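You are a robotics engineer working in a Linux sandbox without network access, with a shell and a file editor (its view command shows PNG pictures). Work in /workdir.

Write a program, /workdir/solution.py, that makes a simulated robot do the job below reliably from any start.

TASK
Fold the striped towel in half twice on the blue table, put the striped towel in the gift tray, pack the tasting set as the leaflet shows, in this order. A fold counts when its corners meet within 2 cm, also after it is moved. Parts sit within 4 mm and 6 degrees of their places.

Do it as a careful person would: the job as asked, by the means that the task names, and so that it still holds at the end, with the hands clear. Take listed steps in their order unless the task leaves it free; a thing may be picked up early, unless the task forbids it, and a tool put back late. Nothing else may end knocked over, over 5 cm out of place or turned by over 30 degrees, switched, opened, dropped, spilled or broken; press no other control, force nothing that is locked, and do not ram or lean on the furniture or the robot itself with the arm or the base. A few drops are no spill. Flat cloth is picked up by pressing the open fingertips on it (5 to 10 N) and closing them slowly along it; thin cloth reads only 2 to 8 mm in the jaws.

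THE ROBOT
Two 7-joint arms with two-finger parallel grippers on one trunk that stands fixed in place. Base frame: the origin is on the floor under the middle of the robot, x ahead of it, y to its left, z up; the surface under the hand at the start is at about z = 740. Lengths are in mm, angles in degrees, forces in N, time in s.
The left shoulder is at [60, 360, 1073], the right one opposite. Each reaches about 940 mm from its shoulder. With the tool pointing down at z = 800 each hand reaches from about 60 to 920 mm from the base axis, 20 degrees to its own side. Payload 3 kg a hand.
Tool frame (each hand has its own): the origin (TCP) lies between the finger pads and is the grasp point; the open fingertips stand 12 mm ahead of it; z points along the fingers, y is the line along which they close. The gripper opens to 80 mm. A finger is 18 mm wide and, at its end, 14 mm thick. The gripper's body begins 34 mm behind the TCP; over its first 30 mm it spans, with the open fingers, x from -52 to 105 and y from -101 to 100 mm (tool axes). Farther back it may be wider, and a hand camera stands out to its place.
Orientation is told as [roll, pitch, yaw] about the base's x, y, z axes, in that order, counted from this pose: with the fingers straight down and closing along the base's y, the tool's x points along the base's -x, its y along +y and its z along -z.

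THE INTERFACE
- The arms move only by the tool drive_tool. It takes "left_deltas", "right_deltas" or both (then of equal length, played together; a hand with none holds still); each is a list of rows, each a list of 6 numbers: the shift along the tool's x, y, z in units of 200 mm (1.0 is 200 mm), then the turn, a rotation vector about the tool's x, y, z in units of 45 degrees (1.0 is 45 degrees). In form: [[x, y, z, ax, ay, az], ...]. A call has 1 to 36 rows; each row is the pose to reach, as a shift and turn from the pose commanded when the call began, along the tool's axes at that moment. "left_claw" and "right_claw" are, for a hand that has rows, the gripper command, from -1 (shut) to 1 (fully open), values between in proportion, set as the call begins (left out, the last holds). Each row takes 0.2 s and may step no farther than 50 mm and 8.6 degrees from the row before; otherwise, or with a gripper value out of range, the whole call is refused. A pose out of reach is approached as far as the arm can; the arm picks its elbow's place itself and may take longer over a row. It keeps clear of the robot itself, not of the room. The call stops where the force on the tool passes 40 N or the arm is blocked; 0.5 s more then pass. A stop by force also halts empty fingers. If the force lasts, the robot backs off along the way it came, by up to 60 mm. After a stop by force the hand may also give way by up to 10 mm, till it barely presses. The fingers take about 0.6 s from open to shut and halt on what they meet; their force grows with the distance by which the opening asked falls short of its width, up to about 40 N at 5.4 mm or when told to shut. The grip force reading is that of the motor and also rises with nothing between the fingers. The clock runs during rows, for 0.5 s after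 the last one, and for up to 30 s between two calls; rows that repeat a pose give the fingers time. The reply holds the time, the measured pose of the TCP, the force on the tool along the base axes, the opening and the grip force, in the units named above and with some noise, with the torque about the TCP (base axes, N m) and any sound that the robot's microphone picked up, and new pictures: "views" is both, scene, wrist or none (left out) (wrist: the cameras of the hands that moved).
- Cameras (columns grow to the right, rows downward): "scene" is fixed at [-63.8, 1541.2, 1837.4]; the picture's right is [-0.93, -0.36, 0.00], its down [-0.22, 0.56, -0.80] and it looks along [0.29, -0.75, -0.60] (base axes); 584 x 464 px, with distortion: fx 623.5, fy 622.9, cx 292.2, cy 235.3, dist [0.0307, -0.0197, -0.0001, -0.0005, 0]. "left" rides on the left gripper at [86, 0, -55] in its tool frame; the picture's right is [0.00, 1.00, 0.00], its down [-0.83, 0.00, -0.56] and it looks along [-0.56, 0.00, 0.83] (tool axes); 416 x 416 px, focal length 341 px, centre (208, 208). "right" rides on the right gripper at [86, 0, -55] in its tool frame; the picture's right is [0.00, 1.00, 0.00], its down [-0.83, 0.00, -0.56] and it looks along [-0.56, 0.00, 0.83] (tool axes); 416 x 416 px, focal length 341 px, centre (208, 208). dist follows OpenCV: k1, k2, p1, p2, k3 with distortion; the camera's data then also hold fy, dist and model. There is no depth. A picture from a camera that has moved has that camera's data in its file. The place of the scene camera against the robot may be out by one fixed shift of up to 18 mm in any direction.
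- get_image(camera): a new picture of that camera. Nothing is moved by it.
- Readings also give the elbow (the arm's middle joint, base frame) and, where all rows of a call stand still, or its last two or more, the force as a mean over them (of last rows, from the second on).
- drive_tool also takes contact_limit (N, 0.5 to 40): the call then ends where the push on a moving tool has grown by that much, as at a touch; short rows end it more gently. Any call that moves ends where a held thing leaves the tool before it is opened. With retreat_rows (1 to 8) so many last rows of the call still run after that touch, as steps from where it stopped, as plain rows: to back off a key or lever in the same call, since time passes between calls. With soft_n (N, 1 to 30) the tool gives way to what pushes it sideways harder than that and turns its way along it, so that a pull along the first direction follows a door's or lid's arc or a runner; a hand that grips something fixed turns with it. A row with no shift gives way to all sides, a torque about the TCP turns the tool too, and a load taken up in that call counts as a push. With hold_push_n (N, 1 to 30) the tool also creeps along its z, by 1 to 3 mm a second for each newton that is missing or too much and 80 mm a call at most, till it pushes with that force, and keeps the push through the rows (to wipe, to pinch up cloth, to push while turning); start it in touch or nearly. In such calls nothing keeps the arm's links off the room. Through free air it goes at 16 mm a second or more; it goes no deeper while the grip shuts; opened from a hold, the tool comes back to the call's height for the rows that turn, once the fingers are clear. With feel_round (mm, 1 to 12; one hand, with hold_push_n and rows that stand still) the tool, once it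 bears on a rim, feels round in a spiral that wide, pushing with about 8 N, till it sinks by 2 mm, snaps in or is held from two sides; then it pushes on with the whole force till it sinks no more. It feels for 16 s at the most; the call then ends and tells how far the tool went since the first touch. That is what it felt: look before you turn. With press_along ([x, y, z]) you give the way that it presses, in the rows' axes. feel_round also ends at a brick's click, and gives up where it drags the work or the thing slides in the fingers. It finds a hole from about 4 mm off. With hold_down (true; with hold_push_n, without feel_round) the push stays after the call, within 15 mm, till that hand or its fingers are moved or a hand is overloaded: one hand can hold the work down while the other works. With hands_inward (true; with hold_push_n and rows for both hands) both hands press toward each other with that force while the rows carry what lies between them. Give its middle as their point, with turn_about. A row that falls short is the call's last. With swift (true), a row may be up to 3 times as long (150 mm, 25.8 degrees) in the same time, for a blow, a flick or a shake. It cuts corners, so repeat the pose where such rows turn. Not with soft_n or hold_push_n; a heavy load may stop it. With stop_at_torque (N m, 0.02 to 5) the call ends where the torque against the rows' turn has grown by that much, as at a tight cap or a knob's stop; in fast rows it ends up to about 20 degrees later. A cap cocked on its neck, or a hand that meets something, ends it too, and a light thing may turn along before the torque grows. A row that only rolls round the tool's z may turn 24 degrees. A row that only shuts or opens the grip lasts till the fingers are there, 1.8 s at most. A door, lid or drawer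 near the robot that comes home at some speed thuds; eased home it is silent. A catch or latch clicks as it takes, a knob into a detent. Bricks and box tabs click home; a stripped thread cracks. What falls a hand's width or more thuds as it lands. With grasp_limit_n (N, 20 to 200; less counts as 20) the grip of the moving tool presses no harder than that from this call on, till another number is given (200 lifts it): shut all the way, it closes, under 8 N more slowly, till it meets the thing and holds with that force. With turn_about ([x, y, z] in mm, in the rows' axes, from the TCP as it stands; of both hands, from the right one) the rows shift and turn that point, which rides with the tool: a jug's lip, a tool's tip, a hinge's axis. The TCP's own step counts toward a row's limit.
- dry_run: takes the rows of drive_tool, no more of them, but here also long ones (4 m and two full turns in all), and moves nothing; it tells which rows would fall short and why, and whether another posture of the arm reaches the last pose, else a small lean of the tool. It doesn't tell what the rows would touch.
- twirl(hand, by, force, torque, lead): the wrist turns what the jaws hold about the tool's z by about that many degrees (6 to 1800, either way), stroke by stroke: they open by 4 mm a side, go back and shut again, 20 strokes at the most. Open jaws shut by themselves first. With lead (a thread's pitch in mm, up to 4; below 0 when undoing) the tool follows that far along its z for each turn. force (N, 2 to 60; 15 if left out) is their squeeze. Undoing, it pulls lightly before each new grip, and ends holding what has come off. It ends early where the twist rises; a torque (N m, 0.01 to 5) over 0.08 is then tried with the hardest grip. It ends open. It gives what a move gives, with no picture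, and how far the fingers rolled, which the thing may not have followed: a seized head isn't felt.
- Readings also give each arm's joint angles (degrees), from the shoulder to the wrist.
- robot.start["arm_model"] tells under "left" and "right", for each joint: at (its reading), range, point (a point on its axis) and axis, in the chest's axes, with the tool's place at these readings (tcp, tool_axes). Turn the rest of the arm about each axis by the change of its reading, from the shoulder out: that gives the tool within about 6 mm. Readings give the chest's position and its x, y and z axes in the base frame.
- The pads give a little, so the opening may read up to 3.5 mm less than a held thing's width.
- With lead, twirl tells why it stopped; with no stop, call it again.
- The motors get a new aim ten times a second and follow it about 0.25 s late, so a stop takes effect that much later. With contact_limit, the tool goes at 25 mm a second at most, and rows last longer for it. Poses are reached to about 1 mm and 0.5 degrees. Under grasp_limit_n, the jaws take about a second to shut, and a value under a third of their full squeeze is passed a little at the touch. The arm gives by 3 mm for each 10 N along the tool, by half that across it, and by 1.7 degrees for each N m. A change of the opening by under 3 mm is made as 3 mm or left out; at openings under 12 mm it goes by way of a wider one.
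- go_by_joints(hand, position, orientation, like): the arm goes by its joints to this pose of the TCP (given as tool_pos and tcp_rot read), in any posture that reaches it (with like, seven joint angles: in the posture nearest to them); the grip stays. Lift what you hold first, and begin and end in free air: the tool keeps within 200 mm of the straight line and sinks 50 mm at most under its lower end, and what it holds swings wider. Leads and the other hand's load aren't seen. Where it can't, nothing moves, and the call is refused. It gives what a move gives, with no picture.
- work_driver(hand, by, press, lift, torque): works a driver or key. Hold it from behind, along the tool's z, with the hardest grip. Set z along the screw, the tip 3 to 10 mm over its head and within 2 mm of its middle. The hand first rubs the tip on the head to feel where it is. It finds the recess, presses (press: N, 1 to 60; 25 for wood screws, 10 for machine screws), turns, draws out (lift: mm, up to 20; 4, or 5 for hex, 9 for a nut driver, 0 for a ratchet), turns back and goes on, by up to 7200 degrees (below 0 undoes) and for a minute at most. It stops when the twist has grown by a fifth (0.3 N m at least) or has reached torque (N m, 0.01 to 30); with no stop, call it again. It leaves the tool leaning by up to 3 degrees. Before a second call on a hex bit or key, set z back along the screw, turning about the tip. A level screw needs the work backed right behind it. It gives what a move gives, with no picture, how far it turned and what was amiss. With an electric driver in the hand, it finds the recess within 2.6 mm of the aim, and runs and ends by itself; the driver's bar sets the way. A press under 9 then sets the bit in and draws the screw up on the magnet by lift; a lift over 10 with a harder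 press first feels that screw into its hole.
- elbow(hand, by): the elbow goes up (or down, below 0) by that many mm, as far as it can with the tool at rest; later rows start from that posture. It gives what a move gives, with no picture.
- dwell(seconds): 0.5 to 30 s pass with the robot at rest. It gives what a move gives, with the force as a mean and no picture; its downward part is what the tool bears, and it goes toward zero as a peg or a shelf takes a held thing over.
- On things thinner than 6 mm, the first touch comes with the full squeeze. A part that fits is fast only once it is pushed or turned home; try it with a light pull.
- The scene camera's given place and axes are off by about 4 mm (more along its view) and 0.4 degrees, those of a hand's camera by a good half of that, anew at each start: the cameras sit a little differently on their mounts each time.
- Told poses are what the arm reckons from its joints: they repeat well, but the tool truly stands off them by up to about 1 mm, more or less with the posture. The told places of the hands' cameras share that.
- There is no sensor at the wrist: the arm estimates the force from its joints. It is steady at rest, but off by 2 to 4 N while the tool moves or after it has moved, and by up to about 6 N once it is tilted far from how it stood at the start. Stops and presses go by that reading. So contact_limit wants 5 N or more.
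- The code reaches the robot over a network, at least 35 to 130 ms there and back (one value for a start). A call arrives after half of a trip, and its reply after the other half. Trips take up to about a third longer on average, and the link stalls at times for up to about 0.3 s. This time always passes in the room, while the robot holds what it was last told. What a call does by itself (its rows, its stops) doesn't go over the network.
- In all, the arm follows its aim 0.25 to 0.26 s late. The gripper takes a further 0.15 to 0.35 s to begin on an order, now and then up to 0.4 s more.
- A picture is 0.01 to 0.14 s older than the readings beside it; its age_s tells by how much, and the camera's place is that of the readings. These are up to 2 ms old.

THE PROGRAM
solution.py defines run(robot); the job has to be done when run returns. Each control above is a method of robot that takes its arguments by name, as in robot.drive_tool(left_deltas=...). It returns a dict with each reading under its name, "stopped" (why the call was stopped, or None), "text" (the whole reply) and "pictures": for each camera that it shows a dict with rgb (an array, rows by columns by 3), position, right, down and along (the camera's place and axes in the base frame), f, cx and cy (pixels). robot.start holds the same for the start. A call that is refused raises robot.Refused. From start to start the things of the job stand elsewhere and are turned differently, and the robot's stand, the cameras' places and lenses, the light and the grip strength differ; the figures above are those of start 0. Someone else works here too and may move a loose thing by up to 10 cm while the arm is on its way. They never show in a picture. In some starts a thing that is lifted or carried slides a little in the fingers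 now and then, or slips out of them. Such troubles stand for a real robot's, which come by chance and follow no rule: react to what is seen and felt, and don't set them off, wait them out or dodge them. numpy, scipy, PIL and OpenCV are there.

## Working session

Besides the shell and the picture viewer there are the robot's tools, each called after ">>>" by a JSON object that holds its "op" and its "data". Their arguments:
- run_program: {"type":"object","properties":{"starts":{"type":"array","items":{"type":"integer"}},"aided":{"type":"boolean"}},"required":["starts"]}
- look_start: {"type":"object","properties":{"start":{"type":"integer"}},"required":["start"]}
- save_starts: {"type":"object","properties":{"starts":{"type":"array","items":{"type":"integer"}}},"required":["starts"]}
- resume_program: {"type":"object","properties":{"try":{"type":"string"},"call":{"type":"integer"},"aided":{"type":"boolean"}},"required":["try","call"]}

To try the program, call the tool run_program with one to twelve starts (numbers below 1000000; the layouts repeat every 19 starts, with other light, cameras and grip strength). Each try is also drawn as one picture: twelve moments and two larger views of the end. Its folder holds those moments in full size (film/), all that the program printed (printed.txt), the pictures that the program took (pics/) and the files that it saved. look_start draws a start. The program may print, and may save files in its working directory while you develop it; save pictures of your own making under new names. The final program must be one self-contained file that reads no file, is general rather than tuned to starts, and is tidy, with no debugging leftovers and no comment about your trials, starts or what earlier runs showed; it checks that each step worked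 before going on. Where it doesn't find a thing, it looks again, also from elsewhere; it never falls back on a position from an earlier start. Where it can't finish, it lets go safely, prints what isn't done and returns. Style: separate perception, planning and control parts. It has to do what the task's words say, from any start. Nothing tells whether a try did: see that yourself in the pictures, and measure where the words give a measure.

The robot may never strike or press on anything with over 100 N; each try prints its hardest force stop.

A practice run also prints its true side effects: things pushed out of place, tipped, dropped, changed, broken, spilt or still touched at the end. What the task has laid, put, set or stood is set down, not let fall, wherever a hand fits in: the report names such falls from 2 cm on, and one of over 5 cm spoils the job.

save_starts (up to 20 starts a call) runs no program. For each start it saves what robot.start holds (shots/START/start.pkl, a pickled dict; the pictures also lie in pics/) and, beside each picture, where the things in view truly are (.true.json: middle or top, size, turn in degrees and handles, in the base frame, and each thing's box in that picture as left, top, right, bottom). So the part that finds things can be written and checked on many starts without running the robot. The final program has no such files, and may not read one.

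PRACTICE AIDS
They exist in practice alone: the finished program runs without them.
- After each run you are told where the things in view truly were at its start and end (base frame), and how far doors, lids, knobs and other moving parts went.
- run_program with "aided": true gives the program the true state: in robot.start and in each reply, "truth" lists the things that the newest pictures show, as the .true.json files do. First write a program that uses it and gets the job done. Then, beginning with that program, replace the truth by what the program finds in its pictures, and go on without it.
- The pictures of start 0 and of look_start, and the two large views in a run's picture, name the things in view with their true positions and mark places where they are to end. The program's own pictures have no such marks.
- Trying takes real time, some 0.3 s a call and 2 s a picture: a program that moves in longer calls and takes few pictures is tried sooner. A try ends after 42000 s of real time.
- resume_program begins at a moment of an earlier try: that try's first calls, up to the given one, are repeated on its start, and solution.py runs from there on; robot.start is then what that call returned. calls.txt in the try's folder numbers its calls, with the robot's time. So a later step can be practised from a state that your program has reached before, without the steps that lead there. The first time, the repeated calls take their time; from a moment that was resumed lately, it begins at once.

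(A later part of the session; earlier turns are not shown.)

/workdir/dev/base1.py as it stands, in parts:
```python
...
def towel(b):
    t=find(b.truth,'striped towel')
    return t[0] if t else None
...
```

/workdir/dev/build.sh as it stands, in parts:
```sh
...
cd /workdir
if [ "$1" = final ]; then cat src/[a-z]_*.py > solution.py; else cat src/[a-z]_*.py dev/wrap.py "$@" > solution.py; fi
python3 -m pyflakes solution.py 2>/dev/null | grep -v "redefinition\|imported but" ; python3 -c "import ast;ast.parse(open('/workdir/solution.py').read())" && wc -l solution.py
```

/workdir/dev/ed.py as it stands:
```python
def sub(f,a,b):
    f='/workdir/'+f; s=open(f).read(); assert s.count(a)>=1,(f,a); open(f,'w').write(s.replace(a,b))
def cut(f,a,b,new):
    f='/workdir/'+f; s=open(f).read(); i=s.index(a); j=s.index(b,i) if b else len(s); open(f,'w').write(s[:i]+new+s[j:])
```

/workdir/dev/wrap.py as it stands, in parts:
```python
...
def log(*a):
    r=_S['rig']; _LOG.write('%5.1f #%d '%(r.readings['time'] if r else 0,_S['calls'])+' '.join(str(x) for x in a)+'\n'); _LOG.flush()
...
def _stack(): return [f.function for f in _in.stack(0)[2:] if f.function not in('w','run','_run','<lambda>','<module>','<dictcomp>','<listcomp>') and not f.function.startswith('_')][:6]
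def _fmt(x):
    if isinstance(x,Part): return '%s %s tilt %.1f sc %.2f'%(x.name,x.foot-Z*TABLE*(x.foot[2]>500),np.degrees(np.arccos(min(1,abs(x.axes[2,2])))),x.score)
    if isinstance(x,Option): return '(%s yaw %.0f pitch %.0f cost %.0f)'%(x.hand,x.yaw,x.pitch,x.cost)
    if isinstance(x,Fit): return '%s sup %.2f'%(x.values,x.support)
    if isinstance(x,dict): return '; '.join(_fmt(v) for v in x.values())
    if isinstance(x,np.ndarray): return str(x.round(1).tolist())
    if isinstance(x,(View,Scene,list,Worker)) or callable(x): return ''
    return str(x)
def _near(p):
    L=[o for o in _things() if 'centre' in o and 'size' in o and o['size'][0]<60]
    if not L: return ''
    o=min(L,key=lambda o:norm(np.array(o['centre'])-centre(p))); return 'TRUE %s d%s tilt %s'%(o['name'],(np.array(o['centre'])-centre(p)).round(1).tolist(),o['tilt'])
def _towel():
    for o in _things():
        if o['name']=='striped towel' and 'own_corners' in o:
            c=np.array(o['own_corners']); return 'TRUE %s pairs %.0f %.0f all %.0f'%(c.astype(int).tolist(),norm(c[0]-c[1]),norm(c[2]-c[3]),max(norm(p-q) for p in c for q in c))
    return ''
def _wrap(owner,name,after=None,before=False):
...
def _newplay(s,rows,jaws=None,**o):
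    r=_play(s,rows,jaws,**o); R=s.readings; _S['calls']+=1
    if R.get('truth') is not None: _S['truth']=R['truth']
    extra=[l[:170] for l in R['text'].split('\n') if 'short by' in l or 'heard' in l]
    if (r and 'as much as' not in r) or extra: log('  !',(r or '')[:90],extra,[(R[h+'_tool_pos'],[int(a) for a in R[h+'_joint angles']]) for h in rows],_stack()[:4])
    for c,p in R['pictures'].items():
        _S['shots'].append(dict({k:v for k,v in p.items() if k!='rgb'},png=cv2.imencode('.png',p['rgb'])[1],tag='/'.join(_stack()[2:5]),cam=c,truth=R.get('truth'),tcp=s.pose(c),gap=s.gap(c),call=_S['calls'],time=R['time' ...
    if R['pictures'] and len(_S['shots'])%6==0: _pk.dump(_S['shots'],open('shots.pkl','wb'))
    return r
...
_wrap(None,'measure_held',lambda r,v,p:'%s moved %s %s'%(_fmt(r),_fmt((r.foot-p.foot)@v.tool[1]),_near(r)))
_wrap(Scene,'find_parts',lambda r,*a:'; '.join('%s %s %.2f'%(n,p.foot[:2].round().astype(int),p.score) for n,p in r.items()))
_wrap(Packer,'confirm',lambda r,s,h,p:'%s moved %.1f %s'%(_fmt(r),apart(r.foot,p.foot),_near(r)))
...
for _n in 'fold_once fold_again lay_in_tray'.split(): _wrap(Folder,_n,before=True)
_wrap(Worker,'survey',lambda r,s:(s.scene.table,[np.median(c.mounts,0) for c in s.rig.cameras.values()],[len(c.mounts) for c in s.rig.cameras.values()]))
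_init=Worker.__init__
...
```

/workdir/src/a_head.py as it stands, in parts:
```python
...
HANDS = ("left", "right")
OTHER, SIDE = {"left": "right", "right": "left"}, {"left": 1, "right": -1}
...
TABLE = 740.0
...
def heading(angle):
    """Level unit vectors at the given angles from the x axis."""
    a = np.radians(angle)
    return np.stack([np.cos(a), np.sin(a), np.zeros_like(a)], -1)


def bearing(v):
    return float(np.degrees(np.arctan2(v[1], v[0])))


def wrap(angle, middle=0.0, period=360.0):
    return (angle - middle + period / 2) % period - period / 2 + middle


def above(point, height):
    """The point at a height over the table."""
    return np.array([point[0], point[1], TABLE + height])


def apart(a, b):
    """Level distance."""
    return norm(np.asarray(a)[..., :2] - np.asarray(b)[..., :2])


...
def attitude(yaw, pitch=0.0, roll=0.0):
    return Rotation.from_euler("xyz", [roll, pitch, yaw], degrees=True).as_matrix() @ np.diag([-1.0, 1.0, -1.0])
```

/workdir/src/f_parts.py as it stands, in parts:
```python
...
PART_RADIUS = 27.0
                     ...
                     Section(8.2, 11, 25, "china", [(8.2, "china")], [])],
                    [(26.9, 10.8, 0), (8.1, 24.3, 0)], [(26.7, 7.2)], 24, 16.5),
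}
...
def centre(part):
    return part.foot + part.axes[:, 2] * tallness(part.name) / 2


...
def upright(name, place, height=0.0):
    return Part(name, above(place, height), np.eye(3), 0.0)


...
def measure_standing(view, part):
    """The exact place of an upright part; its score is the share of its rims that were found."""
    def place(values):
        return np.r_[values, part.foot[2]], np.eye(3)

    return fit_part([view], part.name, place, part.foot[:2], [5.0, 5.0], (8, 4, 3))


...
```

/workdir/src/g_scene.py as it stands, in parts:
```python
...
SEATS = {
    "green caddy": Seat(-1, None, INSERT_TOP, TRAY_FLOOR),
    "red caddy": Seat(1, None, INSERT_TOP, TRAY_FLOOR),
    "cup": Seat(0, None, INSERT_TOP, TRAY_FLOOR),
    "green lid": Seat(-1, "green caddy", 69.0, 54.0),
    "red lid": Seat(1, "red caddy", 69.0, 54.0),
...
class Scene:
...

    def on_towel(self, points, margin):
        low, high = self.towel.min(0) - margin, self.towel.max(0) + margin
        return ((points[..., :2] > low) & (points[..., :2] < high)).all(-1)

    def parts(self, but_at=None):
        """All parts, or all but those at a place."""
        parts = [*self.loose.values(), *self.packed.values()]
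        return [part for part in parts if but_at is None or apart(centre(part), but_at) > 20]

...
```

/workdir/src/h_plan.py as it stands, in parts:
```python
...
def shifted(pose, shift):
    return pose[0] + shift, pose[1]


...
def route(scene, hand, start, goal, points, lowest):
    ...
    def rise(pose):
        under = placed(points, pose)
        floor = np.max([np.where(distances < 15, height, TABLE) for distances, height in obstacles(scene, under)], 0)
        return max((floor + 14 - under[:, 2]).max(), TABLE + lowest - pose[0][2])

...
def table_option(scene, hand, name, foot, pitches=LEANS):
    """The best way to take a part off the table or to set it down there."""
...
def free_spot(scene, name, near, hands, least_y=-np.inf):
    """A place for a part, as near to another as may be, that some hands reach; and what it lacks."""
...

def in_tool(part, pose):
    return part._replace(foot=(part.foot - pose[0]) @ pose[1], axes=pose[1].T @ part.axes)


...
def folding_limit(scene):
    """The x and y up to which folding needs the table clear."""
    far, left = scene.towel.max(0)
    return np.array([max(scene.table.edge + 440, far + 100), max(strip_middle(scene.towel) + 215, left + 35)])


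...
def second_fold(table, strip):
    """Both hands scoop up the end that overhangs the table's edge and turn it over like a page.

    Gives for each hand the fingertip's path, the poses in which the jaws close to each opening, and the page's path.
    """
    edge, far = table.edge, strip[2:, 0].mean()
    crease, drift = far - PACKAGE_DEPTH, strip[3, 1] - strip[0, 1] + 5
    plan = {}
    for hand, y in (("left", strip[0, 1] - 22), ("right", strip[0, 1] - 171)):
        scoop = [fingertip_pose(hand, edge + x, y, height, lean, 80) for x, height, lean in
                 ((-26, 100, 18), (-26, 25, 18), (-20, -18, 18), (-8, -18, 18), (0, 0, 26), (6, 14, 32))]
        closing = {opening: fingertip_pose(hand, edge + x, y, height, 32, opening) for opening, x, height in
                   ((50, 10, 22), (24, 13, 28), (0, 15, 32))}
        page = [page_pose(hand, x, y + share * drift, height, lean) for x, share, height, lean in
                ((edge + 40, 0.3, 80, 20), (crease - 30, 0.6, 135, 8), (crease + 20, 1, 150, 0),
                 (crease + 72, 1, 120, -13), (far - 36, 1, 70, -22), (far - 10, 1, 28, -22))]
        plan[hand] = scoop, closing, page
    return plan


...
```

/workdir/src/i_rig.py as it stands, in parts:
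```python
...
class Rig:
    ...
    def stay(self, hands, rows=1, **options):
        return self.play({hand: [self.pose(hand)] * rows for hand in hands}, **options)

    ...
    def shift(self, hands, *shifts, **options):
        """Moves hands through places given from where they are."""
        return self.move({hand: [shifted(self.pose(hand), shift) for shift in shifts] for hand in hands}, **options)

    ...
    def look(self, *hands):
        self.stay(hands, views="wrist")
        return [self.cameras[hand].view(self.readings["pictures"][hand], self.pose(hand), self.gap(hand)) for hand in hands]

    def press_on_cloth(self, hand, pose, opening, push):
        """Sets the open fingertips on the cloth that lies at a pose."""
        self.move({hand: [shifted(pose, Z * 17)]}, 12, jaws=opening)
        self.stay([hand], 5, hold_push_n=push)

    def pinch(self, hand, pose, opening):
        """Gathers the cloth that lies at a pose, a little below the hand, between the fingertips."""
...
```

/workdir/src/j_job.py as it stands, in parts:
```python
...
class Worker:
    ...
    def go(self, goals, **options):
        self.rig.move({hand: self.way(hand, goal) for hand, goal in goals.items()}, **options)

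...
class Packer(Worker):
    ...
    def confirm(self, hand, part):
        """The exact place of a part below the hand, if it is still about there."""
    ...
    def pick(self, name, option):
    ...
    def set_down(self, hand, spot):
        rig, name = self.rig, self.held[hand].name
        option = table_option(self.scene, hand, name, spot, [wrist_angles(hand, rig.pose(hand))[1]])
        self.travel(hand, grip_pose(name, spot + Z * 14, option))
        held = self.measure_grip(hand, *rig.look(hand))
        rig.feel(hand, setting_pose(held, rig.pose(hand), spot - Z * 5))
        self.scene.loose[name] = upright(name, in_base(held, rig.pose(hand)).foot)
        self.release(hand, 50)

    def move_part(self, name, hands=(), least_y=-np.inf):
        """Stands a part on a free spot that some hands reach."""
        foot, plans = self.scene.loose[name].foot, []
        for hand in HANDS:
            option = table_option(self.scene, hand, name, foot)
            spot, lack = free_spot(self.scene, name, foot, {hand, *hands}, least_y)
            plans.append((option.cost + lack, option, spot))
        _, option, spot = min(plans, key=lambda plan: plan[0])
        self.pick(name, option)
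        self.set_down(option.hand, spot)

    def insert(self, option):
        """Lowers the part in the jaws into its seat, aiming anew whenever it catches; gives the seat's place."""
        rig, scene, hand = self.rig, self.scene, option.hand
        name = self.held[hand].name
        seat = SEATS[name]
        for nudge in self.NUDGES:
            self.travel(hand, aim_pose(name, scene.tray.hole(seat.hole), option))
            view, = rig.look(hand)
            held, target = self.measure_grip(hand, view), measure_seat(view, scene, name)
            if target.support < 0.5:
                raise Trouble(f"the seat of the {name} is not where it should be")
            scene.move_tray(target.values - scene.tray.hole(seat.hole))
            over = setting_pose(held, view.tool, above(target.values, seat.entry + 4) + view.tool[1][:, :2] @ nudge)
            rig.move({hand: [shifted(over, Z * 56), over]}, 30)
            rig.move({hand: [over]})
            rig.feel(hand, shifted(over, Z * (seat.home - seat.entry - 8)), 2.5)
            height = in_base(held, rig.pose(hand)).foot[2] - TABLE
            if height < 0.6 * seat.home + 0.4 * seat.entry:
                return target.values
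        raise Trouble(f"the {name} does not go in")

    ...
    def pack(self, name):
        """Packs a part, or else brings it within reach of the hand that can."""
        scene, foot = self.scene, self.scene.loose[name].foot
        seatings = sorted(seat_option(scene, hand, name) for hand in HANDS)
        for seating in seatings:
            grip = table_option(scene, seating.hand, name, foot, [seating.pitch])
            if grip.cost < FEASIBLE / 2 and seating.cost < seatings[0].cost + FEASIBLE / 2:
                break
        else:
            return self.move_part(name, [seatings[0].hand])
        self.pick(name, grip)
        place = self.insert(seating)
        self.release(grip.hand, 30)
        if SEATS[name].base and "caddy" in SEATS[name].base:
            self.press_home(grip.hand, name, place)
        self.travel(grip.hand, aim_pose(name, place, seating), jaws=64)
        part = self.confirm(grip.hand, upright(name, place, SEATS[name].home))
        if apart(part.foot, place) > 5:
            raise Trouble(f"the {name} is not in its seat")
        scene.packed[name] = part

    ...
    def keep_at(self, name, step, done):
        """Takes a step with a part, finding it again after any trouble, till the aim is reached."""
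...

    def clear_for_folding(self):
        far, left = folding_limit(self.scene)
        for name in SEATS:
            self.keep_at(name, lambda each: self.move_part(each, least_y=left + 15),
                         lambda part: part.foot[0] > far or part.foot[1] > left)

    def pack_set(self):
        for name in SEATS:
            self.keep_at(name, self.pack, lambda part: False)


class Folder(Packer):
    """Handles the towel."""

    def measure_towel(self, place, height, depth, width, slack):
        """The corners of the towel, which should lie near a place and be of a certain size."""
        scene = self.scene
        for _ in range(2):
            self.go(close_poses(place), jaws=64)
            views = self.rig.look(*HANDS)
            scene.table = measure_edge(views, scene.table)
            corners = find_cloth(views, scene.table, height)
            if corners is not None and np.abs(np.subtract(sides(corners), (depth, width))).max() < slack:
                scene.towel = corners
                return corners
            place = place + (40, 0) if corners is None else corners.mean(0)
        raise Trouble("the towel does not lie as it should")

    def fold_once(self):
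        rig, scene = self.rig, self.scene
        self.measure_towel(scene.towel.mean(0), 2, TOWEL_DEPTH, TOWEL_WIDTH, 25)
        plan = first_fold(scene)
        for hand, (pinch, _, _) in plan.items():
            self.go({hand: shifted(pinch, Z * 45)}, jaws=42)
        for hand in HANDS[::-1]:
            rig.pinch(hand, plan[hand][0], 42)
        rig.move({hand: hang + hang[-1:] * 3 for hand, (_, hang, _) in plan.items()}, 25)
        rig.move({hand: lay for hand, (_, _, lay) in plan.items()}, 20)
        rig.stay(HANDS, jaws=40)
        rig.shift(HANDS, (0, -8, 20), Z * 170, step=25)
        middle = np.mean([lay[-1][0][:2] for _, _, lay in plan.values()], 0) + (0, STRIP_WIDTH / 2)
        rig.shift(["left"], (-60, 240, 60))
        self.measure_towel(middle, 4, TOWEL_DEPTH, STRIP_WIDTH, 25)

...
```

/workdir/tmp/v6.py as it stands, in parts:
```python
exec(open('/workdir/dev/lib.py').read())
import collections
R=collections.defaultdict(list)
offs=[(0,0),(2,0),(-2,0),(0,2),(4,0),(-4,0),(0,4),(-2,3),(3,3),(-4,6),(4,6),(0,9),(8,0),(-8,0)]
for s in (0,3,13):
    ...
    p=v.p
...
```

View /workdir/tmp/a.png

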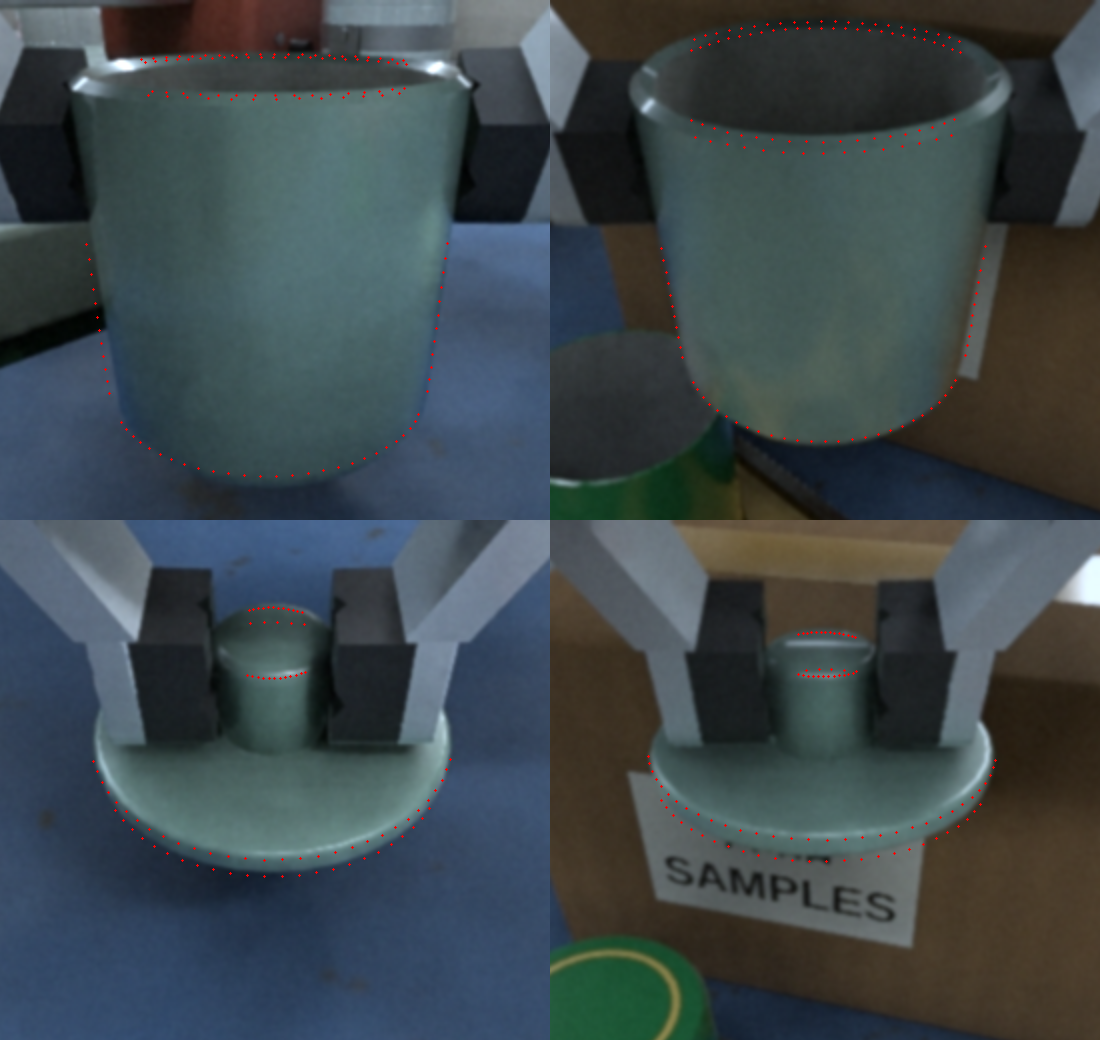

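```bash
cd /workdir && python3 - <<'E'
exec(open('dev/ed.py').read())
sub('src/f_parts.py','[(26.9, 10.8, 0), (8.1, 24.3, 0)], [(26.7, 7.2)]','[(26.6, 10.6, 0), (8.1, 24.3, 0)], [(26.4, 7.6)]')
# scene
cut('src/g_scene.py','    def on_towel(','    def parts(','''    def on_towel(self, points, margin):
        low, high = self.towel.min(0) - margin, self.towel.max(0) + margin
        return ((points[..., :2] > low) & (points[..., :2] < high)).all(-1)

    def touches_towel(self, part):
        return cv2.pointPolygonTest(np.float32(self.towel), centre(part)[:2].tolist(), True) > -PART_RADIUS - 8

''')
sub('src/h_plan.py','floor + 14 - under','floor + 18 - under')
sub('src/h_plan.py','def in_tool(part','''def relocation(scene, name, hands=(), least_y=-np.inf):
    """How to take a part, and where to stand it so that some hands reach it."""
    foot, plans = scene.loose[name].foot, []
    for hand in HANDS:
        option = table_option(scene, hand, name, foot)
        spot, lack = free_spot(scene, name, foot, {hand, *hands}, least_y)
        plans.append((option.cost + lack, option, spot))
    return min(plans, key=lambda plan: plan[0])[1:]


def in_tool(part''')
sub('src/h_plan.py','(far - 36, 1, 70, -22), (far - 10, 1, 28, -22)','(far - 30, 1, 70, -22), (far - 3, 1, 28, -22)')
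sub('src/h_plan.py','strip[3, 1] - strip[0, 1] + 5','strip[3, 1] - strip[0, 1] + 2')
sub('src/i_rig.py','''def press_on_cloth(self, hand, pose, opening, push):''','''def press_on_cloth(self, hand, pose, opening, push, **options):''')
sub('src/i_rig.py','self.stay([hand], 5, hold_push_n=push)','self.stay([hand], 5, hold_push_n=push, **options)')
J='src/j_job.py'
cut(J,'    def move_part(','    def insert(','')
sub(J,'spot + Z * 14, option','spot + Z * 22, option')
sub(J,'''            return self.move_part(name, [seatings[0].hand])
''','''            grip, spot = relocation(scene, name, [seatings[0].hand])
            self.pick(name, grip)
            return self.set_down(grip.hand, spot)
''')
sub(J,'''        part = self.confirm(grip.hand, upright(name, place, SEATS[name].home))
        if apart(part.foot, place) > 5:
''','''        part = measure_standing(*self.rig.look(grip.hand), upright(name, place, SEATS[name].home))
        if part.score < 0.5 or apart(part.foot, place) > 5:
''')
cut(J,'    def clear_for_folding(','    def pack_set(','')
sub(J,'''    """Handles the towel."""

''','''    """Handles the towel."""

    def move_aside(self, name):
        """Takes a part out of the way of the folding; the other hand holds the towel down if the part touches it."""
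        rig, scene = self.rig, self.scene
        part, (grip, spot) = scene.loose[name], relocation(scene, name, least_y=folding_limit(scene)[1] + 15)
        self.pick(name, grip)
        if scene.touches_towel(part):
            other = OTHER[grip.hand]
            anchor = (above(scene.towel.mean(0) + (-30, SIDE[other] * 110), 0), attitude(0))
            away = heading(bearing(part.foot - anchor[0]))
            self.go({other: shifted(anchor, Z * 45)}, jaws=50)
            rig.press_on_cloth(other, anchor, 50, 9, hold_down=True)
            rig.shift([grip.hand], Z * 8, 18 * away + Z * 12, 22 * away + Z * 85, 70 * away + Z * 85, step=12)
            rig.shift([other], Z * 80)
        self.set_down(grip.hand, spot)

    def clear_for_folding(self):
        far, left = folding_limit(self.scene)
        for name in SEATS:
            self.keep_at(name, self.move_aside, lambda part: part.foot[0] > far or part.foot[1] > left)

''')
sub(J,'''        for hand, (pinch, _, _) in plan.items():
            self.go({hand: shifted(pinch, Z * 45)}, jaws=42)
        for hand in HANDS[::-1]:
            rig.pinch(hand, plan[hand][0], 42)
''','''        rig.shift(["left"], Y * 120, jaws=42)
        for hand in HANDS[::-1]:
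            self.go({hand: shifted(plan[hand][0], Z * 45)}, jaws=42)
            rig.pinch(hand, plan[hand][0], 42)
''')
W='dev/wrap.py'
sub(W,"    for c,p in R['pictures'].items():","""    if any(f in _stack() for f in('fold_again','lay_in_tray')) and not any(f in _stack() for f in('measure_towel','draw_to_edge','travel')): log('  .',_towel(),[(np.array(R[h+'_tool_pos'])-Z*TABLE).round().tolist() for h in rows])
    for c,p in R['pictures'].items():""")
sub(W,"_wrap(Scene,'find_parts'","_wrap(None,'measure_standing',lambda r,v,p:_fmt(r)+' '+_near(r)) if 0 else None\n_wrap(Scene,'find_parts'")
sub(W,"_wrap(Worker,'survey'","_wrap(Packer,'pack',lambda r,s,n:_fmt(s.scene.packed[n])+' '+_near(s.scene.packed[n]) if n in s.scene.packed else '')\n_wrap(Worker,'survey'")
E
sed -i 's/if p\[.cam.\] in p\[.held.\] and.*/if p["call"] in (293,306) and s==13:/' tmp/v6.py; python3 tmp/v6.py | head -4;  dev/build.sh
```

```text
(0, 0) li-0.6/1 li-1.3/0
(2, 0) li-0.3/1 li0.1/1
(-2, 0) li-1.1/2 li-1.7/1
(0, 2) li-1.7/1 li-1.9/1
1581 solution.py
```

>>> {"op": "run_program", "data": {"starts": [0,2,4,5,6,7,8,9,10,11,12,15], "aided": true}}

```text
start 0: the program ran to its end; ended at 552 s after 283 calls; force stops 0; side effects: none; picture: runs/024_start0/film.png
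truly, at the start (base frame, mm): striped towel middle [460.0, 10.0, 741.0], its own corners [[311.0, 206.0, 741.0], [313.0, -188.0, 742.0], [610.0, -187.0, 741.0], [608.0, 208.0, 741.0]], 98% lying open; blue table top [590.0, 10.0, 740.0], turned -90.0 degrees; gift tray top [540.0, -321.0, 745.0], turned 102.0 degrees; gift tray middle [506.0, -328.0, 752.0], turned 102.0 degrees; tea caddy middle [565.0, 345.0, 772.0], turned -120.0 degrees; tea caddy middle [402.0, 289.0, 772.0], turned -98.0 degrees; tasting cup middle [651.0, 464.0, 765.0], turned -124.0 degrees; cup infuser middle [612.0, 256.0, 760.0], turned 102.0 degrees; cup lid middle [485.0, 499.0, 752.0], turned 132.0 degrees; caddy lid middle [407.0, 363.0, 749.0], turned -93.0 degrees; caddy lid middle [309.0, 261.0, 749.0], turned -114.0 degrees; samples carton middle [825.0, -430.0, 805.0], turned -93.0 degrees; leaflet middle [809.0, 57.0, 873.0], turned -92.0 degrees
truly, at the end (base frame, mm): striped towel middle [539.0, -327.0, 750.0], its own corners [[430.0, -278.0, 749.0], [433.0, -289.0, 754.0], [427.0, -280.0, 746.0], [427.0, -280.0, 748.0]], 25% lying open; gift tray top [540.0, -321.0, 745.0], turned 102.0 degrees; gift tray middle [507.0, -329.0, 752.0], turned 102.0 degrees; tea caddy middle [398.0, -421.0, 777.0], turned 73.0 degrees; tea caddy middle [368.0, -293.0, 777.0], turned 180.0 degrees; tasting cup middle [385.0, -356.0, 770.0], turned -153.0 degrees; cup infuser middle [385.0, -357.0, 781.0], turned 104.0 degrees; cup lid middle [385.0, -356.0, 807.0], turned 93.0 degrees; caddy lid middle [398.0, -421.0, 803.0], turned 77.0 degrees; caddy lid middle [368.0, -293.0, 803.0], turned 173.0 degrees
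truly, parts that move: gummed tape dispenser feed button slides from 0 (shut) to 4 (open) mm: -0 at the start, -0 to -0 on the way, -0 at the end
t237 Trying again: a pose is out of reach.
t421 Trying again: a pose is out of reach.
t497 Trying again: a pose is out of reach.

start 2: the program ran to its end; ended at 473 s after 220 calls; force stops 0; side effects: none; picture: runs/024_start2/film.png
truly, at the start (base frame, mm): striped towel middle [543.0, 77.0, 741.0], its own corners [[394.0, 273.0, 741.0], [397.0, -121.0, 742.0], [693.0, -119.0, 741.0], [690.0, 275.0, 741.0]], 98% lying open; blue table top [690.0, 60.0, 740.0], turned -90.0 degrees; gift tray top [589.0, -308.0, 745.0], turned 82.0 degrees; gift tray middle [555.0, -304.0, 752.0], turned 82.0 degrees; tea caddy middle [617.0, 555.0, 772.0], turned 28.0 degrees; tea caddy middle [761.0, 228.0, 772.0], turned 46.0 degrees; tasting cup middle [635.0, 384.0, 765.0], turned 33.0 degrees; cup infuser middle [739.0, 389.0, 760.0], turned -13.0 degrees; cup lid middle [530.0, 530.0, 752.0], turned -148.0 degrees; caddy lid middle [540.0, 430.0, 749.0], turned -70.0 degrees; caddy lid middle [517.0, 330.0, 749.0], turned -98.0 degrees; leaflet middle [921.0, 46.0, 873.0], turned -89.0 degrees
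truly, at the end (base frame, mm): striped towel middle [589.0, -302.0, 749.0], its own corners [[521.0, -210.0, 750.0], [523.0, -217.0, 753.0], [500.0, -211.0, 746.0], [502.0, -210.0, 748.0]], 26% lying open; blue table top [690.0, 60.0, 740.0], turned -90.0 degrees; gift tray top [589.0, -309.0, 745.0], turned 82.0 degrees; gift tray middle [556.0, -305.0, 752.0], turned 82.0 degrees; tea caddy middle [423.0, -355.0, 777.0], turned 115.0 degrees; tea caddy middle [440.0, -223.0, 777.0], turned -41.0 degrees; tasting cup middle [432.0, -288.0, 770.0], turned -89.0 degrees; cup infuser middle [432.0, -289.0, 781.0], turned -139.0 degrees; cup lid middle [432.0, -290.0, 807.0], turned 71.0 degrees; caddy lid middle [423.0, -355.0, 803.0], turned -22.0 degrees; caddy lid middle [440.0, -223.0, 803.0], turned 160.0 degrees
truly, parts that move: gummed tape dispenser power switch turns from 0 (shut) to 70 (open) degrees: 70 at the start, 70 to 70 on the way, 70 at the end
t193 Trying again: stopped in row 15 (left hand): the held thing left the tool.

start 4: the program ran to its end; ended at 121 s after 63 calls; force stops 0; side effects: none; picture: runs/024_start4/film.png
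truly, at the start (base frame, mm): striped towel middle [505.0, -68.0, 741.0], its own corners [[346.0, 121.0, 741.0], [368.0, -273.0, 742.0], [664.0, -257.0, 741.0], [643.0, 135.0, 744.0]], 100% lying open; blue table top [690.0, -90.0, 740.0], turned -90.0 degrees; gift tray top [621.0, -470.0, 745.0], turned 68.0 degrees; gift tray middle [590.0, -457.0, 752.0], turned 68.0 degrees; tea caddy middle [648.0, 157.0, 772.0], turned -125.0 degrees; tea caddy middle [741.0, 320.0, 772.0], turned 109.0 degrees; tasting cup middle [838.0, 192.0, 765.0], turned 115.0 degrees; cup infuser middle [656.0, 290.0, 760.0], turned -70.0 degrees; cup lid middle [568.0, 437.0, 752.0], turned -112.0 degrees; caddy lid middle [508.0, 283.0, 749.0], turned -110.0 degrees; caddy lid middle [522.0, 174.0, 749.0], turned -105.0 degrees; leaflet middle [905.0, -95.0, 873.0], turned -90.0 degrees
truly, at the end (base frame, mm): striped towel middle [497.0, -102.0, 746.0], its own corners [[400.0, 118.0, 741.0], [359.0, -277.0, 742.0], [657.0, -266.0, 741.0], [593.0, -72.0, 743.0]], 76% lying open; blue table top [690.0, -90.0, 740.0], turned -90.0 degrees; gift tray top [621.0, -470.0, 745.0], turned 68.0 degrees; gift tray middle [590.0, -457.0, 752.0], turned 68.0 degrees; tea caddy middle [689.0, 419.0, 772.0], turned -101.0 degrees; tea caddy middle [741.0, 320.0, 772.0], turned 109.0 degrees; tasting cup middle [838.0, 192.0, 765.0], turned 115.0 degrees; cup infuser middle [656.0, 290.0, 760.0], turned -70.0 degrees; cup lid middle [568.0, 437.0, 752.0], turned -112.0 degrees; caddy lid middle [508.0, 283.0, 749.0], turned -110.0 degrees; caddy lid middle [420.0, 203.0, 749.0], turned -106.0 degrees
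truly, parts that move: gummed tape dispenser feed button slides from 0 (shut) to 4 (open) mm: -0 at the start, -0 to -0 on the way, -0 at the end
t108 Stopped: the towel could not be pinched. Not done: fold the towel, fold it again, put the towel in the tray, pack the tasting set.

start 5: the program ran to its end; ended at 424 s after 216 calls; force stops 0; side effects: none; picture: runs/024_start5/film.png
truly, at the start (base frame, mm): striped towel middle [474.0, 38.0, 741.0], its own corners [[324.0, 233.0, 741.0], [329.0, -161.0, 742.0], [625.0, -158.0, 741.0], [620.0, 237.0, 741.0]], 100% lying open; blue table top [590.0, 10.0, 740.0], turned -90.0 degrees; gift tray top [464.0, -413.0, 745.0], turned 13.0 degrees; gift tray middle [456.0, -379.0, 752.0], turned 13.0 degrees; tea caddy middle [704.0, 325.0, 772.0], turned 44.0 degrees; tea caddy middle [341.0, 479.0, 772.0], turned 10.0 degrees; tasting cup middle [553.0, 326.0, 765.0], turned -46.0 degrees; cup infuser middle [634.0, 477.0, 760.0], turned -109.0 degrees; cup lid middle [517.0, 471.0, 752.0], turned 14.0 degrees; caddy lid middle [438.0, 369.0, 749.0], turned -83.0 degrees; caddy lid middle [405.0, 253.0, 749.0], turned -80.0 degrees; samples carton middle [825.0, -430.0, 805.0], turned -93.0 degrees; leaflet middle [773.0, -5.0, 873.0], turned -89.0 degrees
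truly, at the end (base frame, mm): striped towel middle [464.0, -419.0, 750.0], its own corners [[521.0, -315.0, 749.0], [512.0, -317.0, 754.0], [517.0, -308.0, 746.0], [518.0, -309.0, 748.0]], 24% lying open; blue table top [590.0, 10.0, 740.0], turned -90.0 degrees; gift tray top [464.0, -413.0, 745.0], turned 13.0 degrees; gift tray middle [457.0, -380.0, 752.0], turned 13.0 degrees; tea caddy middle [366.0, -272.0, 777.0], turned 24.0 degrees; tea caddy middle [493.0, -243.0, 777.0], turned -119.0 degrees; tasting cup middle [429.0, -257.0, 770.0], turned -51.0 degrees; cup infuser middle [429.0, -257.0, 781.0], turned -130.0 degrees; cup lid middle [430.0, -257.0, 807.0], turned -8.0 degrees; caddy lid middle [366.0, -272.0, 803.0], turned -90.0 degrees; caddy lid middle [493.0, -243.0, 803.0], turned -57.0 degrees
truly, parts that move: gummed tape dispenser feed button slides from 0 (shut) to 4 (open) mm: -0 at the start, -0 to -0 on the way, -0 at the end; gummed tape dispenser power switch turns from 0 (shut) to 70 (open) degrees: 70 at the start, 70 to 70 on the way, 70 at the end

start 6: the program ran to its end; ended at 122 s after 56 calls; force stops 0; side effects: none; picture: runs/024_start6/film.png
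truly, at the start (base frame, mm): striped towel middle [550.0, -78.0, 741.0], its own corners [[409.0, 124.0, 741.0], [396.0, -270.0, 742.0], [692.0, -281.0, 741.0], [706.0, 114.0, 741.0]], 99% lying open; blue table top [690.0, -90.0, 740.0], turned -90.0 degrees; gift tray top [614.0, -442.0, 745.0], turned 175.0 degrees; gift tray middle [611.0, -476.0, 752.0], turned 175.0 degrees; tea caddy middle [688.0, 318.0, 772.0], turned 148.0 degrees; tea caddy middle [731.0, 169.0, 772.0], turned 85.0 degrees; tasting cup middle [617.0, 225.0, 765.0], turned 20.0 degrees; cup infuser middle [558.0, 390.0, 760.0], turned -173.0 degrees; cup lid middle [779.0, 264.0, 752.0], turned -161.0 degrees; caddy lid middle [514.0, 283.0, 749.0], turned -107.0 degrees; caddy lid middle [525.0, 194.0, 749.0], turned -95.0 degrees
truly, at the end (base frame, mm): striped towel middle [474.0, -36.0, 742.0], its own corners [[327.0, 61.0, 738.0], [328.0, 59.0, 736.0], [623.0, 58.0, 741.0], [622.0, 62.0, 743.0]], 50% lying open; blue table top [690.0, -90.0, 740.0], turned -90.0 degrees; gift tray top [614.0, -442.0, 745.0], turned 175.0 degrees; gift tray middle [611.0, -476.0, 752.0], turned 175.0 degrees; tea caddy middle [615.0, 378.0, 772.0], turned 148.0 degrees; tea caddy middle [779.0, 385.0, 772.0], turned 103.0 degrees; tasting cup middle [617.0, 225.0, 765.0], turned 20.0 degrees; cup infuser middle [558.0, 390.0, 760.0], turned -173.0 degrees; cup lid middle [779.0, 264.0, 752.0], turned -161.0 degrees; caddy lid middle [514.0, 283.0, 749.0], turned -107.0 degrees; caddy lid middle [525.0, 194.0, 749.0], turned -95.0 degrees
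t106 Stopped: the towel's end was missed. Not done: fold it again, put the towel in the tray, pack the tasting set.

start 7: the program ran to its end; ended at 488 s after 255 calls; force stops 0; side effects: none; picture: runs/024_start7/film.png
truly, at the start (base frame, mm): striped towel middle [510.0, -40.0, 741.0], its own corners [[361.0, 156.0, 741.0], [363.0, -238.0, 742.0], [660.0, -237.0, 741.0], [658.0, 158.0, 741.0]], 98% lying open; blue table top [640.0, -40.0, 740.0], turned -90.0 degrees; gift tray top [487.0, -449.0, 745.0], turned -3.0 degrees; gift tray middle [489.0, -415.0, 752.0], turned -3.0 degrees; tea caddy middle [756.0, 238.0, 772.0], turned 131.0 degrees; tea caddy middle [406.0, 446.0, 772.0], turned 97.0 degrees; tasting cup middle [369.0, 287.0, 765.0], turned -177.0 degrees; cup infuser middle [614.0, 253.0, 760.0], turned 91.0 degrees; cup lid middle [839.0, 297.0, 752.0], turned -2.0 degrees; caddy lid middle [505.0, 349.0, 749.0], turned -94.0 degrees; caddy lid middle [455.0, 197.0, 749.0], turned -71.0 degrees; leaflet middle [857.0, -83.0, 873.0], turned -86.0 degrees; samples carton middle [875.0, -480.0, 805.0], turned -93.0 degrees
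truly, at the end (base frame, mm): striped towel middle [488.0, -457.0, 750.0], its own corners [[571.0, -373.0, 750.0], [561.0, -372.0, 755.0], [571.0, -367.0, 746.0], [572.0, -368.0, 748.0]], 25% lying open; blue table top [640.0, -40.0, 740.0], turned -90.0 degrees; gift tray top [487.0, -449.0, 745.0], turned -3.0 degrees; gift tray middle [489.0, -415.0, 752.0], turned -3.0 degrees; tea caddy middle [430.0, -286.0, 777.0], turned 120.0 degrees; tea caddy middle [564.0, -293.0, 777.0], turned -14.0 degrees; tasting cup middle [496.0, -289.0, 770.0], turned -150.0 degrees; cup infuser middle [496.0, -290.0, 781.0], turned 116.0 degrees; cup lid middle [496.0, -290.0, 807.0], turned 15.0 degrees; caddy lid middle [430.0, -286.0, 803.0], turned -123.0 degrees; caddy lid middle [564.0, -293.0, 803.0], turned -144.0 degrees
t140 Trying again: the green caddy is not where it should be.
t224 Trying again: a pose is out of reach.
t360 Trying again: a pose is out of reach.

start 8: the program ran to its end; ended at 516 s after 280 calls; force stops 0; side effects: none; picture: runs/024_start8/film.png
truly, at the start (base frame, mm): striped towel middle [477.0, 18.0, 741.0], its own corners [[335.0, 219.0, 741.0], [324.0, -175.0, 742.0], [620.0, -184.0, 741.0], [632.0, 211.0, 741.0]], 100% lying open; blue table top [640.0, 10.0, 740.0], turned -90.0 degrees; gift tray top [589.0, -349.0, 745.0], turned 161.0 degrees; gift tray middle [578.0, -381.0, 752.0], turned 161.0 degrees; tea caddy middle [467.0, 522.0, 772.0], turned -82.0 degrees; tea caddy middle [739.0, 451.0, 772.0], turned 6.0 degrees; tasting cup middle [534.0, 423.0, 765.0], turned 84.0 degrees; cup infuser middle [724.0, 305.0, 760.0], turned 120.0 degrees; cup lid middle [366.0, 265.0, 752.0],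 turned -17.0 degrees; caddy lid middle [410.0, 359.0, 749.0], turned -104.0 degrees; caddy lid middle [563.0, 264.0, 749.0], turned -72.0 degrees; leaflet middle [864.0, 36.0, 873.0], turned -93.0 degrees; samples carton middle [875.0, -430.0, 805.0], turned -93.0 degrees
truly, at the end (base frame, mm): striped towel middle [576.0, -357.0, 751.0], its own corners [[673.0, -291.0, 750.0], [661.0, -288.0, 753.0], [674.0, -285.0, 746.0], [674.0, -285.0, 748.0]], 24% lying open; blue table top [640.0, 10.0, 740.0], turned -90.0 degrees; gift tray top [589.0, -349.0, 745.0], turned 161.0 degrees; gift tray middle [578.0, -381.0, 752.0], turned 161.0 degrees; tea caddy middle [599.0, -520.0, 777.0], turned 139.0 degrees; tea caddy middle [476.0, -477.0, 777.0], turned -103.0 degrees; tasting cup middle [537.0, -500.0, 770.0], turned -32.0 degrees; cup infuser middle [538.0, -499.0, 781.0], turned 30.0 degrees; cup lid middle [539.0, -499.0, 807.0], turned -133.0 degrees; caddy lid middle [599.0, -520.0, 803.0], turned 129.0 degrees; caddy lid middle [476.0, -477.0, 803.0], turned -166.0 degrees

start 9: the program ran to its end; ended at 585 s after 296 calls; force stops 0; side effects: none; picture: runs/024_start9/film.png
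truly, at the start (base frame, mm): striped towel middle [510.0, 10.0, 741.0], its own corners [[361.0, 206.0, 741.0], [363.0, -188.0, 742.0], [660.0, -187.0, 741.0], [658.0, 208.0, 741.0]], 98% lying open; blue table top [640.0, 10.0, 740.0], turned -90.0 degrees; gift tray top [538.0, -367.0, 745.0], turned -87.0 degrees; gift tray middle [572.0, -365.0, 752.0], turned -87.0 degrees; tea caddy middle [562.0, 301.0, 772.0], turned 159.0 degrees; tea caddy middle [667.0, 430.0, 772.0], turned 61.0 degrees; tasting cup middle [654.0, 307.0, 765.0], turned 111.0 degrees; cup infuser middle [372.0, 396.0, 760.0], turned 171.0 degrees; cup lid middle [535.0, 427.0, 752.0], turned 172.0 degrees; caddy lid middle [450.0, 398.0, 749.0], turned -87.0 degrees; caddy lid middle [423.0, 310.0, 749.0], turned -94.0 degrees; leaflet middle [813.0, 10.0, 873.0], turned -100.0 degrees
truly, at the end (base frame, mm): striped towel middle [537.0, -374.0, 753.0], its own corners [[445.0, -302.0, 749.0], [448.0, -312.0, 753.0], [436.0, -306.0, 746.0], [442.0, -304.0, 747.0]], 22% lying open; gift tray top [539.0, -367.0, 745.0], turned -87.0 degrees; gift tray middle [573.0, -365.0, 752.0], turned -87.0 degrees; tea caddy middle [694.0, -293.0, 777.0], turned 151.0 degrees; tea caddy middle [702.0, -424.0, 777.0], turned -39.0 degrees; tasting cup middle [698.0, -360.0, 770.0], turned 161.0 degrees; cup infuser middle [697.0, -361.0, 781.0], turned -174.0 degrees; cup lid middle [697.0, -361.0, 807.0], turned -159.0 degrees; caddy lid middle [694.0, -293.0, 803.0], turned 111.0 degrees; caddy lid middle [702.0, -424.0, 803.0], turned -59.0 degrees
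truly, parts that move: gummed tape dispenser feed button slides from 0 (shut) to 4 (open) mm: -0 at the start, -0 to -0 on the way, -0 at the end
t463 Trying again: the infuser is not where it should be.

start 10: the program ran to its end; ended at 585 s after 310 calls; force stops 0; side effects: none; picture: runs/024_start10/film.png
truly, at the start (base frame, mm): striped towel middle [593.0, 26.0, 741.0], its own corners [[461.0, 234.0, 741.0], [430.0, -159.0, 742.0], [726.0, -183.0, 741.0], [757.0, 211.0, 741.0]], 100% lying open; gift tray top [576.0, -384.0, 745.0], turned -63.0 degrees; gift tray middle [607.0, -369.0, 752.0], turned -63.0 degrees; tea caddy middle [883.0, 359.0, 772.0], turned 12.0 degrees; tea caddy middle [644.0, 496.0, 772.0], turned 168.0 degrees; tasting cup middle [769.0, 434.0, 765.0], turned 79.0 degrees; cup infuser middle [404.0, 291.0, 760.0], turned 53.0 degrees; cup lid middle [418.0, 462.0, 752.0], turned -25.0 degrees; caddy lid middle [620.0, 375.0, 749.0], turned -79.0 degrees; caddy lid middle [523.0, 284.0, 749.0], turned -108.0 degrees
truly, at the end (base frame, mm): striped towel middle [577.0, -399.0, 751.0], its own corners [[457.0, -397.0, 749.0], [465.0, -405.0, 754.0], [455.0, -401.0, 746.0], [456.0, -400.0, 748.0]], 24% lying open; blue table top [690.0, 10.0, 740.0], turned -90.0 degrees; gift tray top [577.0, -384.0, 745.0], turned -63.0 degrees; gift tray middle [607.0, -369.0, 752.0], turned -63.0 degrees; tea caddy middle [688.0, -253.0, 777.0], turned 112.0 degrees; tea caddy middle [750.0, -369.0, 777.0], turned 59.0 degrees; tasting cup middle [719.0, -311.0, 770.0], turned 121.0 degrees; cup infuser middle [719.0, -311.0, 781.0], turned 72.0 degrees; cup lid middle [719.0, -311.0, 807.0], turned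 -35.0 degrees; caddy lid middle [688.0, -253.0, 803.0], turned 132.0 degrees; caddy lid middle [750.0, -369.0, 803.0], turned 149.0 degrees
truly, parts that move: gummed tape dispenser feed button slides from 0 (shut) to 4 (open) mm: -0 at the start, -0 to -0 on the way, -0 at the end; gummed tape dispenser power switch turns from 0 (shut) to 70 (open) degrees: 70 at the start, 70 to 70 on the way, 70 at the end
t291 Trying again: the cup has slipped out.
t314 Trying again: the cup is not where it should be.
t364 Trying again: stopped in row 10 (left hand): the held thing left the tool.

start 11: the program ran to its end; ended at 108 s after 44 calls; force stops 0; side effects: none; picture: runs/024_start11/film.png
truly, at the start (base frame, mm): striped towel middle [450.0, 78.0, 741.0], its own corners [[311.0, 282.0, 741.0], [293.0, -112.0, 742.0], [589.0, -126.0, 741.0], [608.0, 268.0, 741.0]], 99% lying open; blue table top [590.0, 60.0, 740.0], turned -90.0 degrees; gift tray top [465.0, -369.0, 745.0], turned 44.0 degrees; gift tray middle [441.0, -345.0, 752.0], turned 44.0 degrees; tea caddy middle [546.0, 452.0, 772.0], turned 1.0 degrees; tea caddy middle [662.0, 378.0, 772.0], turned 50.0 degrees; tasting cup middle [488.0, 353.0, 765.0], turned -84.0 degrees; cup infuser middle [306.0, 402.0, 760.0], turned -2.0 degrees; cup lid middle [645.0, 553.0, 752.0], turned 75.0 degrees; caddy lid middle [389.0, 412.0, 749.0], turned -80.0 degrees; caddy lid middle [394.0, 333.0, 749.0], turned -91.0 degrees; leaflet middle [797.0, 105.0, 873.0], turned -84.0 degrees
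truly, at the end (base frame, mm): striped towel middle [373.0, 19.0, 741.0], its own corners [[226.0, 114.0, 737.0], [228.0, 114.0, 735.0], [522.0, 113.0, 741.0], [522.0, 116.0, 743.0]], 50% lying open; blue table top [590.0, 60.0, 740.0], turned -90.0 degrees; gift tray top [465.0, -369.0, 745.0], turned 44.0 degrees; gift tray middle [441.0, -345.0, 752.0], turned 44.0 degrees; tea caddy middle [546.0, 452.0, 772.0], turned 1.0 degrees; tea caddy middle [662.0, 378.0, 772.0], turned 50.0 degrees; tasting cup middle [488.0, 353.0, 765.0], turned -84.0 degrees; cup infuser middle [306.0, 402.0, 760.0], turned -2.0 degrees; cup lid middle [645.0, 553.0, 752.0], turned 75.0 degrees; caddy lid middle [389.0, 412.0, 749.0], turned -80.0 degrees; caddy lid middle [394.0, 333.0, 749.0], turned -91.0 degrees
t91 Stopped: the towel's end was missed. Not done: fold it again, put the towel in the tray, pack the tasting set.

start 12: the program ran to its end; ended at 627 s after 334 calls; force stops 0; side effects: none; picture: runs/024_start12/film.png
truly, at the start (base frame, mm): striped towel middle [510.0, -40.0, 741.0], its own corners [[361.0, 156.0, 741.0], [363.0, -238.0, 742.0], [660.0, -237.0, 741.0], [658.0, 158.0, 741.0]], 98% lying open; gift tray top [459.0, -408.0, 745.0], turned -177.0 degrees; gift tray middle [460.0, -442.0, 752.0], turned -177.0 degrees; tea caddy middle [604.0, 422.0, 772.0], turned -31.0 degrees; tea caddy middle [659.0, 204.0, 772.0], turned 99.0 degrees; tasting cup middle [695.0, 324.0, 765.0], turned -172.0 degrees; cup infuser middle [354.0, 463.0, 760.0], turned 32.0 degrees; cup lid middle [553.0, 200.0, 752.0], turned -127.0 degrees; caddy lid middle [444.0, 305.0, 749.0], turned -89.0 degrees; caddy lid middle [393.0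, 209.0, 749.0], turned -94.0 degrees; samples carton middle [875.0, -480.0, 805.0], turned -93.0 degrees; leaflet middle [844.0, -25.0, 873.0], turned -93.0 degrees
truly, at the end (base frame, mm): striped towel middle [465.0, -417.0, 750.0], its own corners [[542.0, -325.0, 749.0], [531.0, -325.0, 752.0], [540.0, -321.0, 746.0], [540.0, -322.0, 748.0]], 25% lying open; blue table top [640.0, -40.0, 740.0], turned -90.0 degrees; gift tray top [459.0, -408.0, 745.0], turned -177.0 degrees; gift tray middle [461.0, -442.0, 752.0], turned -177.0 degrees; tea caddy middle [534.0, -564.0, 777.0], turned -106.0 degrees; tea caddy middle [403.0, -573.0, 777.0], turned 26.0 degrees; tasting cup middle [467.0, -567.0, 770.0], turned 108.0 degrees; cup infuser middle [469.0, -567.0, 781.0], turned -102.0 degrees; cup lid middle [470.0, -568.0, 807.0], turned 160.0 degrees; caddy lid middle [534.0, -564.0, 803.0], turned 169.0 degrees; caddy lid middle [403.0, -573.0, 803.0], turned -171.0 degrees
t170 Trying again: the green caddy is not where it should be.
t205 Trying again: stopped in row 6 (right hand): the held thing left the tool.
t518 Trying again: stopped in row 6 (right hand): the held thing left the tool.

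start 15: the program ran to its end; ended at 673 s after 358 calls; force stops 0; side effects: none; picture: runs/024_start15/film.png
truly, at the start (base frame, mm): striped towel middle [456.0, -152.0, 741.0], its own corners [[308.0, 45.0, 741.0], [308.0, -349.0, 742.0], [605.0, -350.0, 741.0], [605.0, 45.0, 741.0]], 100% lying open; blue table top [590.0, -140.0, 740.0], turned -90.0 degrees; gift tray top [448.0, -540.0, 745.0], turned -79.0 degrees; gift tray middle [481.0, -534.0, 752.0], turned -79.0 degrees; tea caddy middle [497.0, 151.0, 772.0], turned -3.0 degrees; tea caddy middle [291.0, 104.0, 772.0], turned -24.0 degrees; tasting cup middle [584.0, 169.0, 765.0], turned 28.0 degrees; cup infuser middle [653.0, -71.0, 760.0], turned -9.0 degrees; cup lid middle [328.0, 199.0, 752.0], turned 78.0 degrees; caddy lid middle [405.0, 247.0, 749.0], turned -86.0 degrees; caddy lid middle [380.0, 121.0, 749.0], turned -94.0 degrees; leaflet middle [811.0, -120.0, 873.0], turned -87.0 degrees; samples carton middle [825.0, -580.0, 805.0], turned -93.0 degrees
truly, at the end (base frame, mm): striped towel middle [454.0, -542.0, 751.0], its own corners [[348.0, -488.0, 749.0], [351.0, -498.0, 753.0], [343.0, -490.0, 746.0], [344.0, -490.0, 748.0]], 24% lying open; blue table top [590.0, -140.0, 740.0], turned -90.0 degrees; gift tray top [448.0, -540.0, 745.0], turned -79.0 degrees; gift tray middle [481.0, -534.0, 752.0], turned -79.0 degrees; tea caddy middle [593.0, -445.0, 777.0], turned -149.0 degrees; tea caddy middle [616.0, -575.0, 777.0], turned -161.0 degrees; tasting cup middle [605.0, -510.0, 770.0], turned -117.0 degrees; cup infuser middle [604.0, -511.0, 781.0], turned -145.0 degrees; cup lid middle [604.0, -512.0, 807.0], turned -87.0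 degrees; caddy lid middle [593.0, -445.0, 803.0], turned 88.0 degrees; caddy lid middle [616.0, -575.0, 803.0], turned 148.0 degrees
t49 Trying again: stopped in row 4 (left hand): the held thing left the tool.
t440 Trying again: stopped in row 17 (right hand): the held thing left the tool.
```

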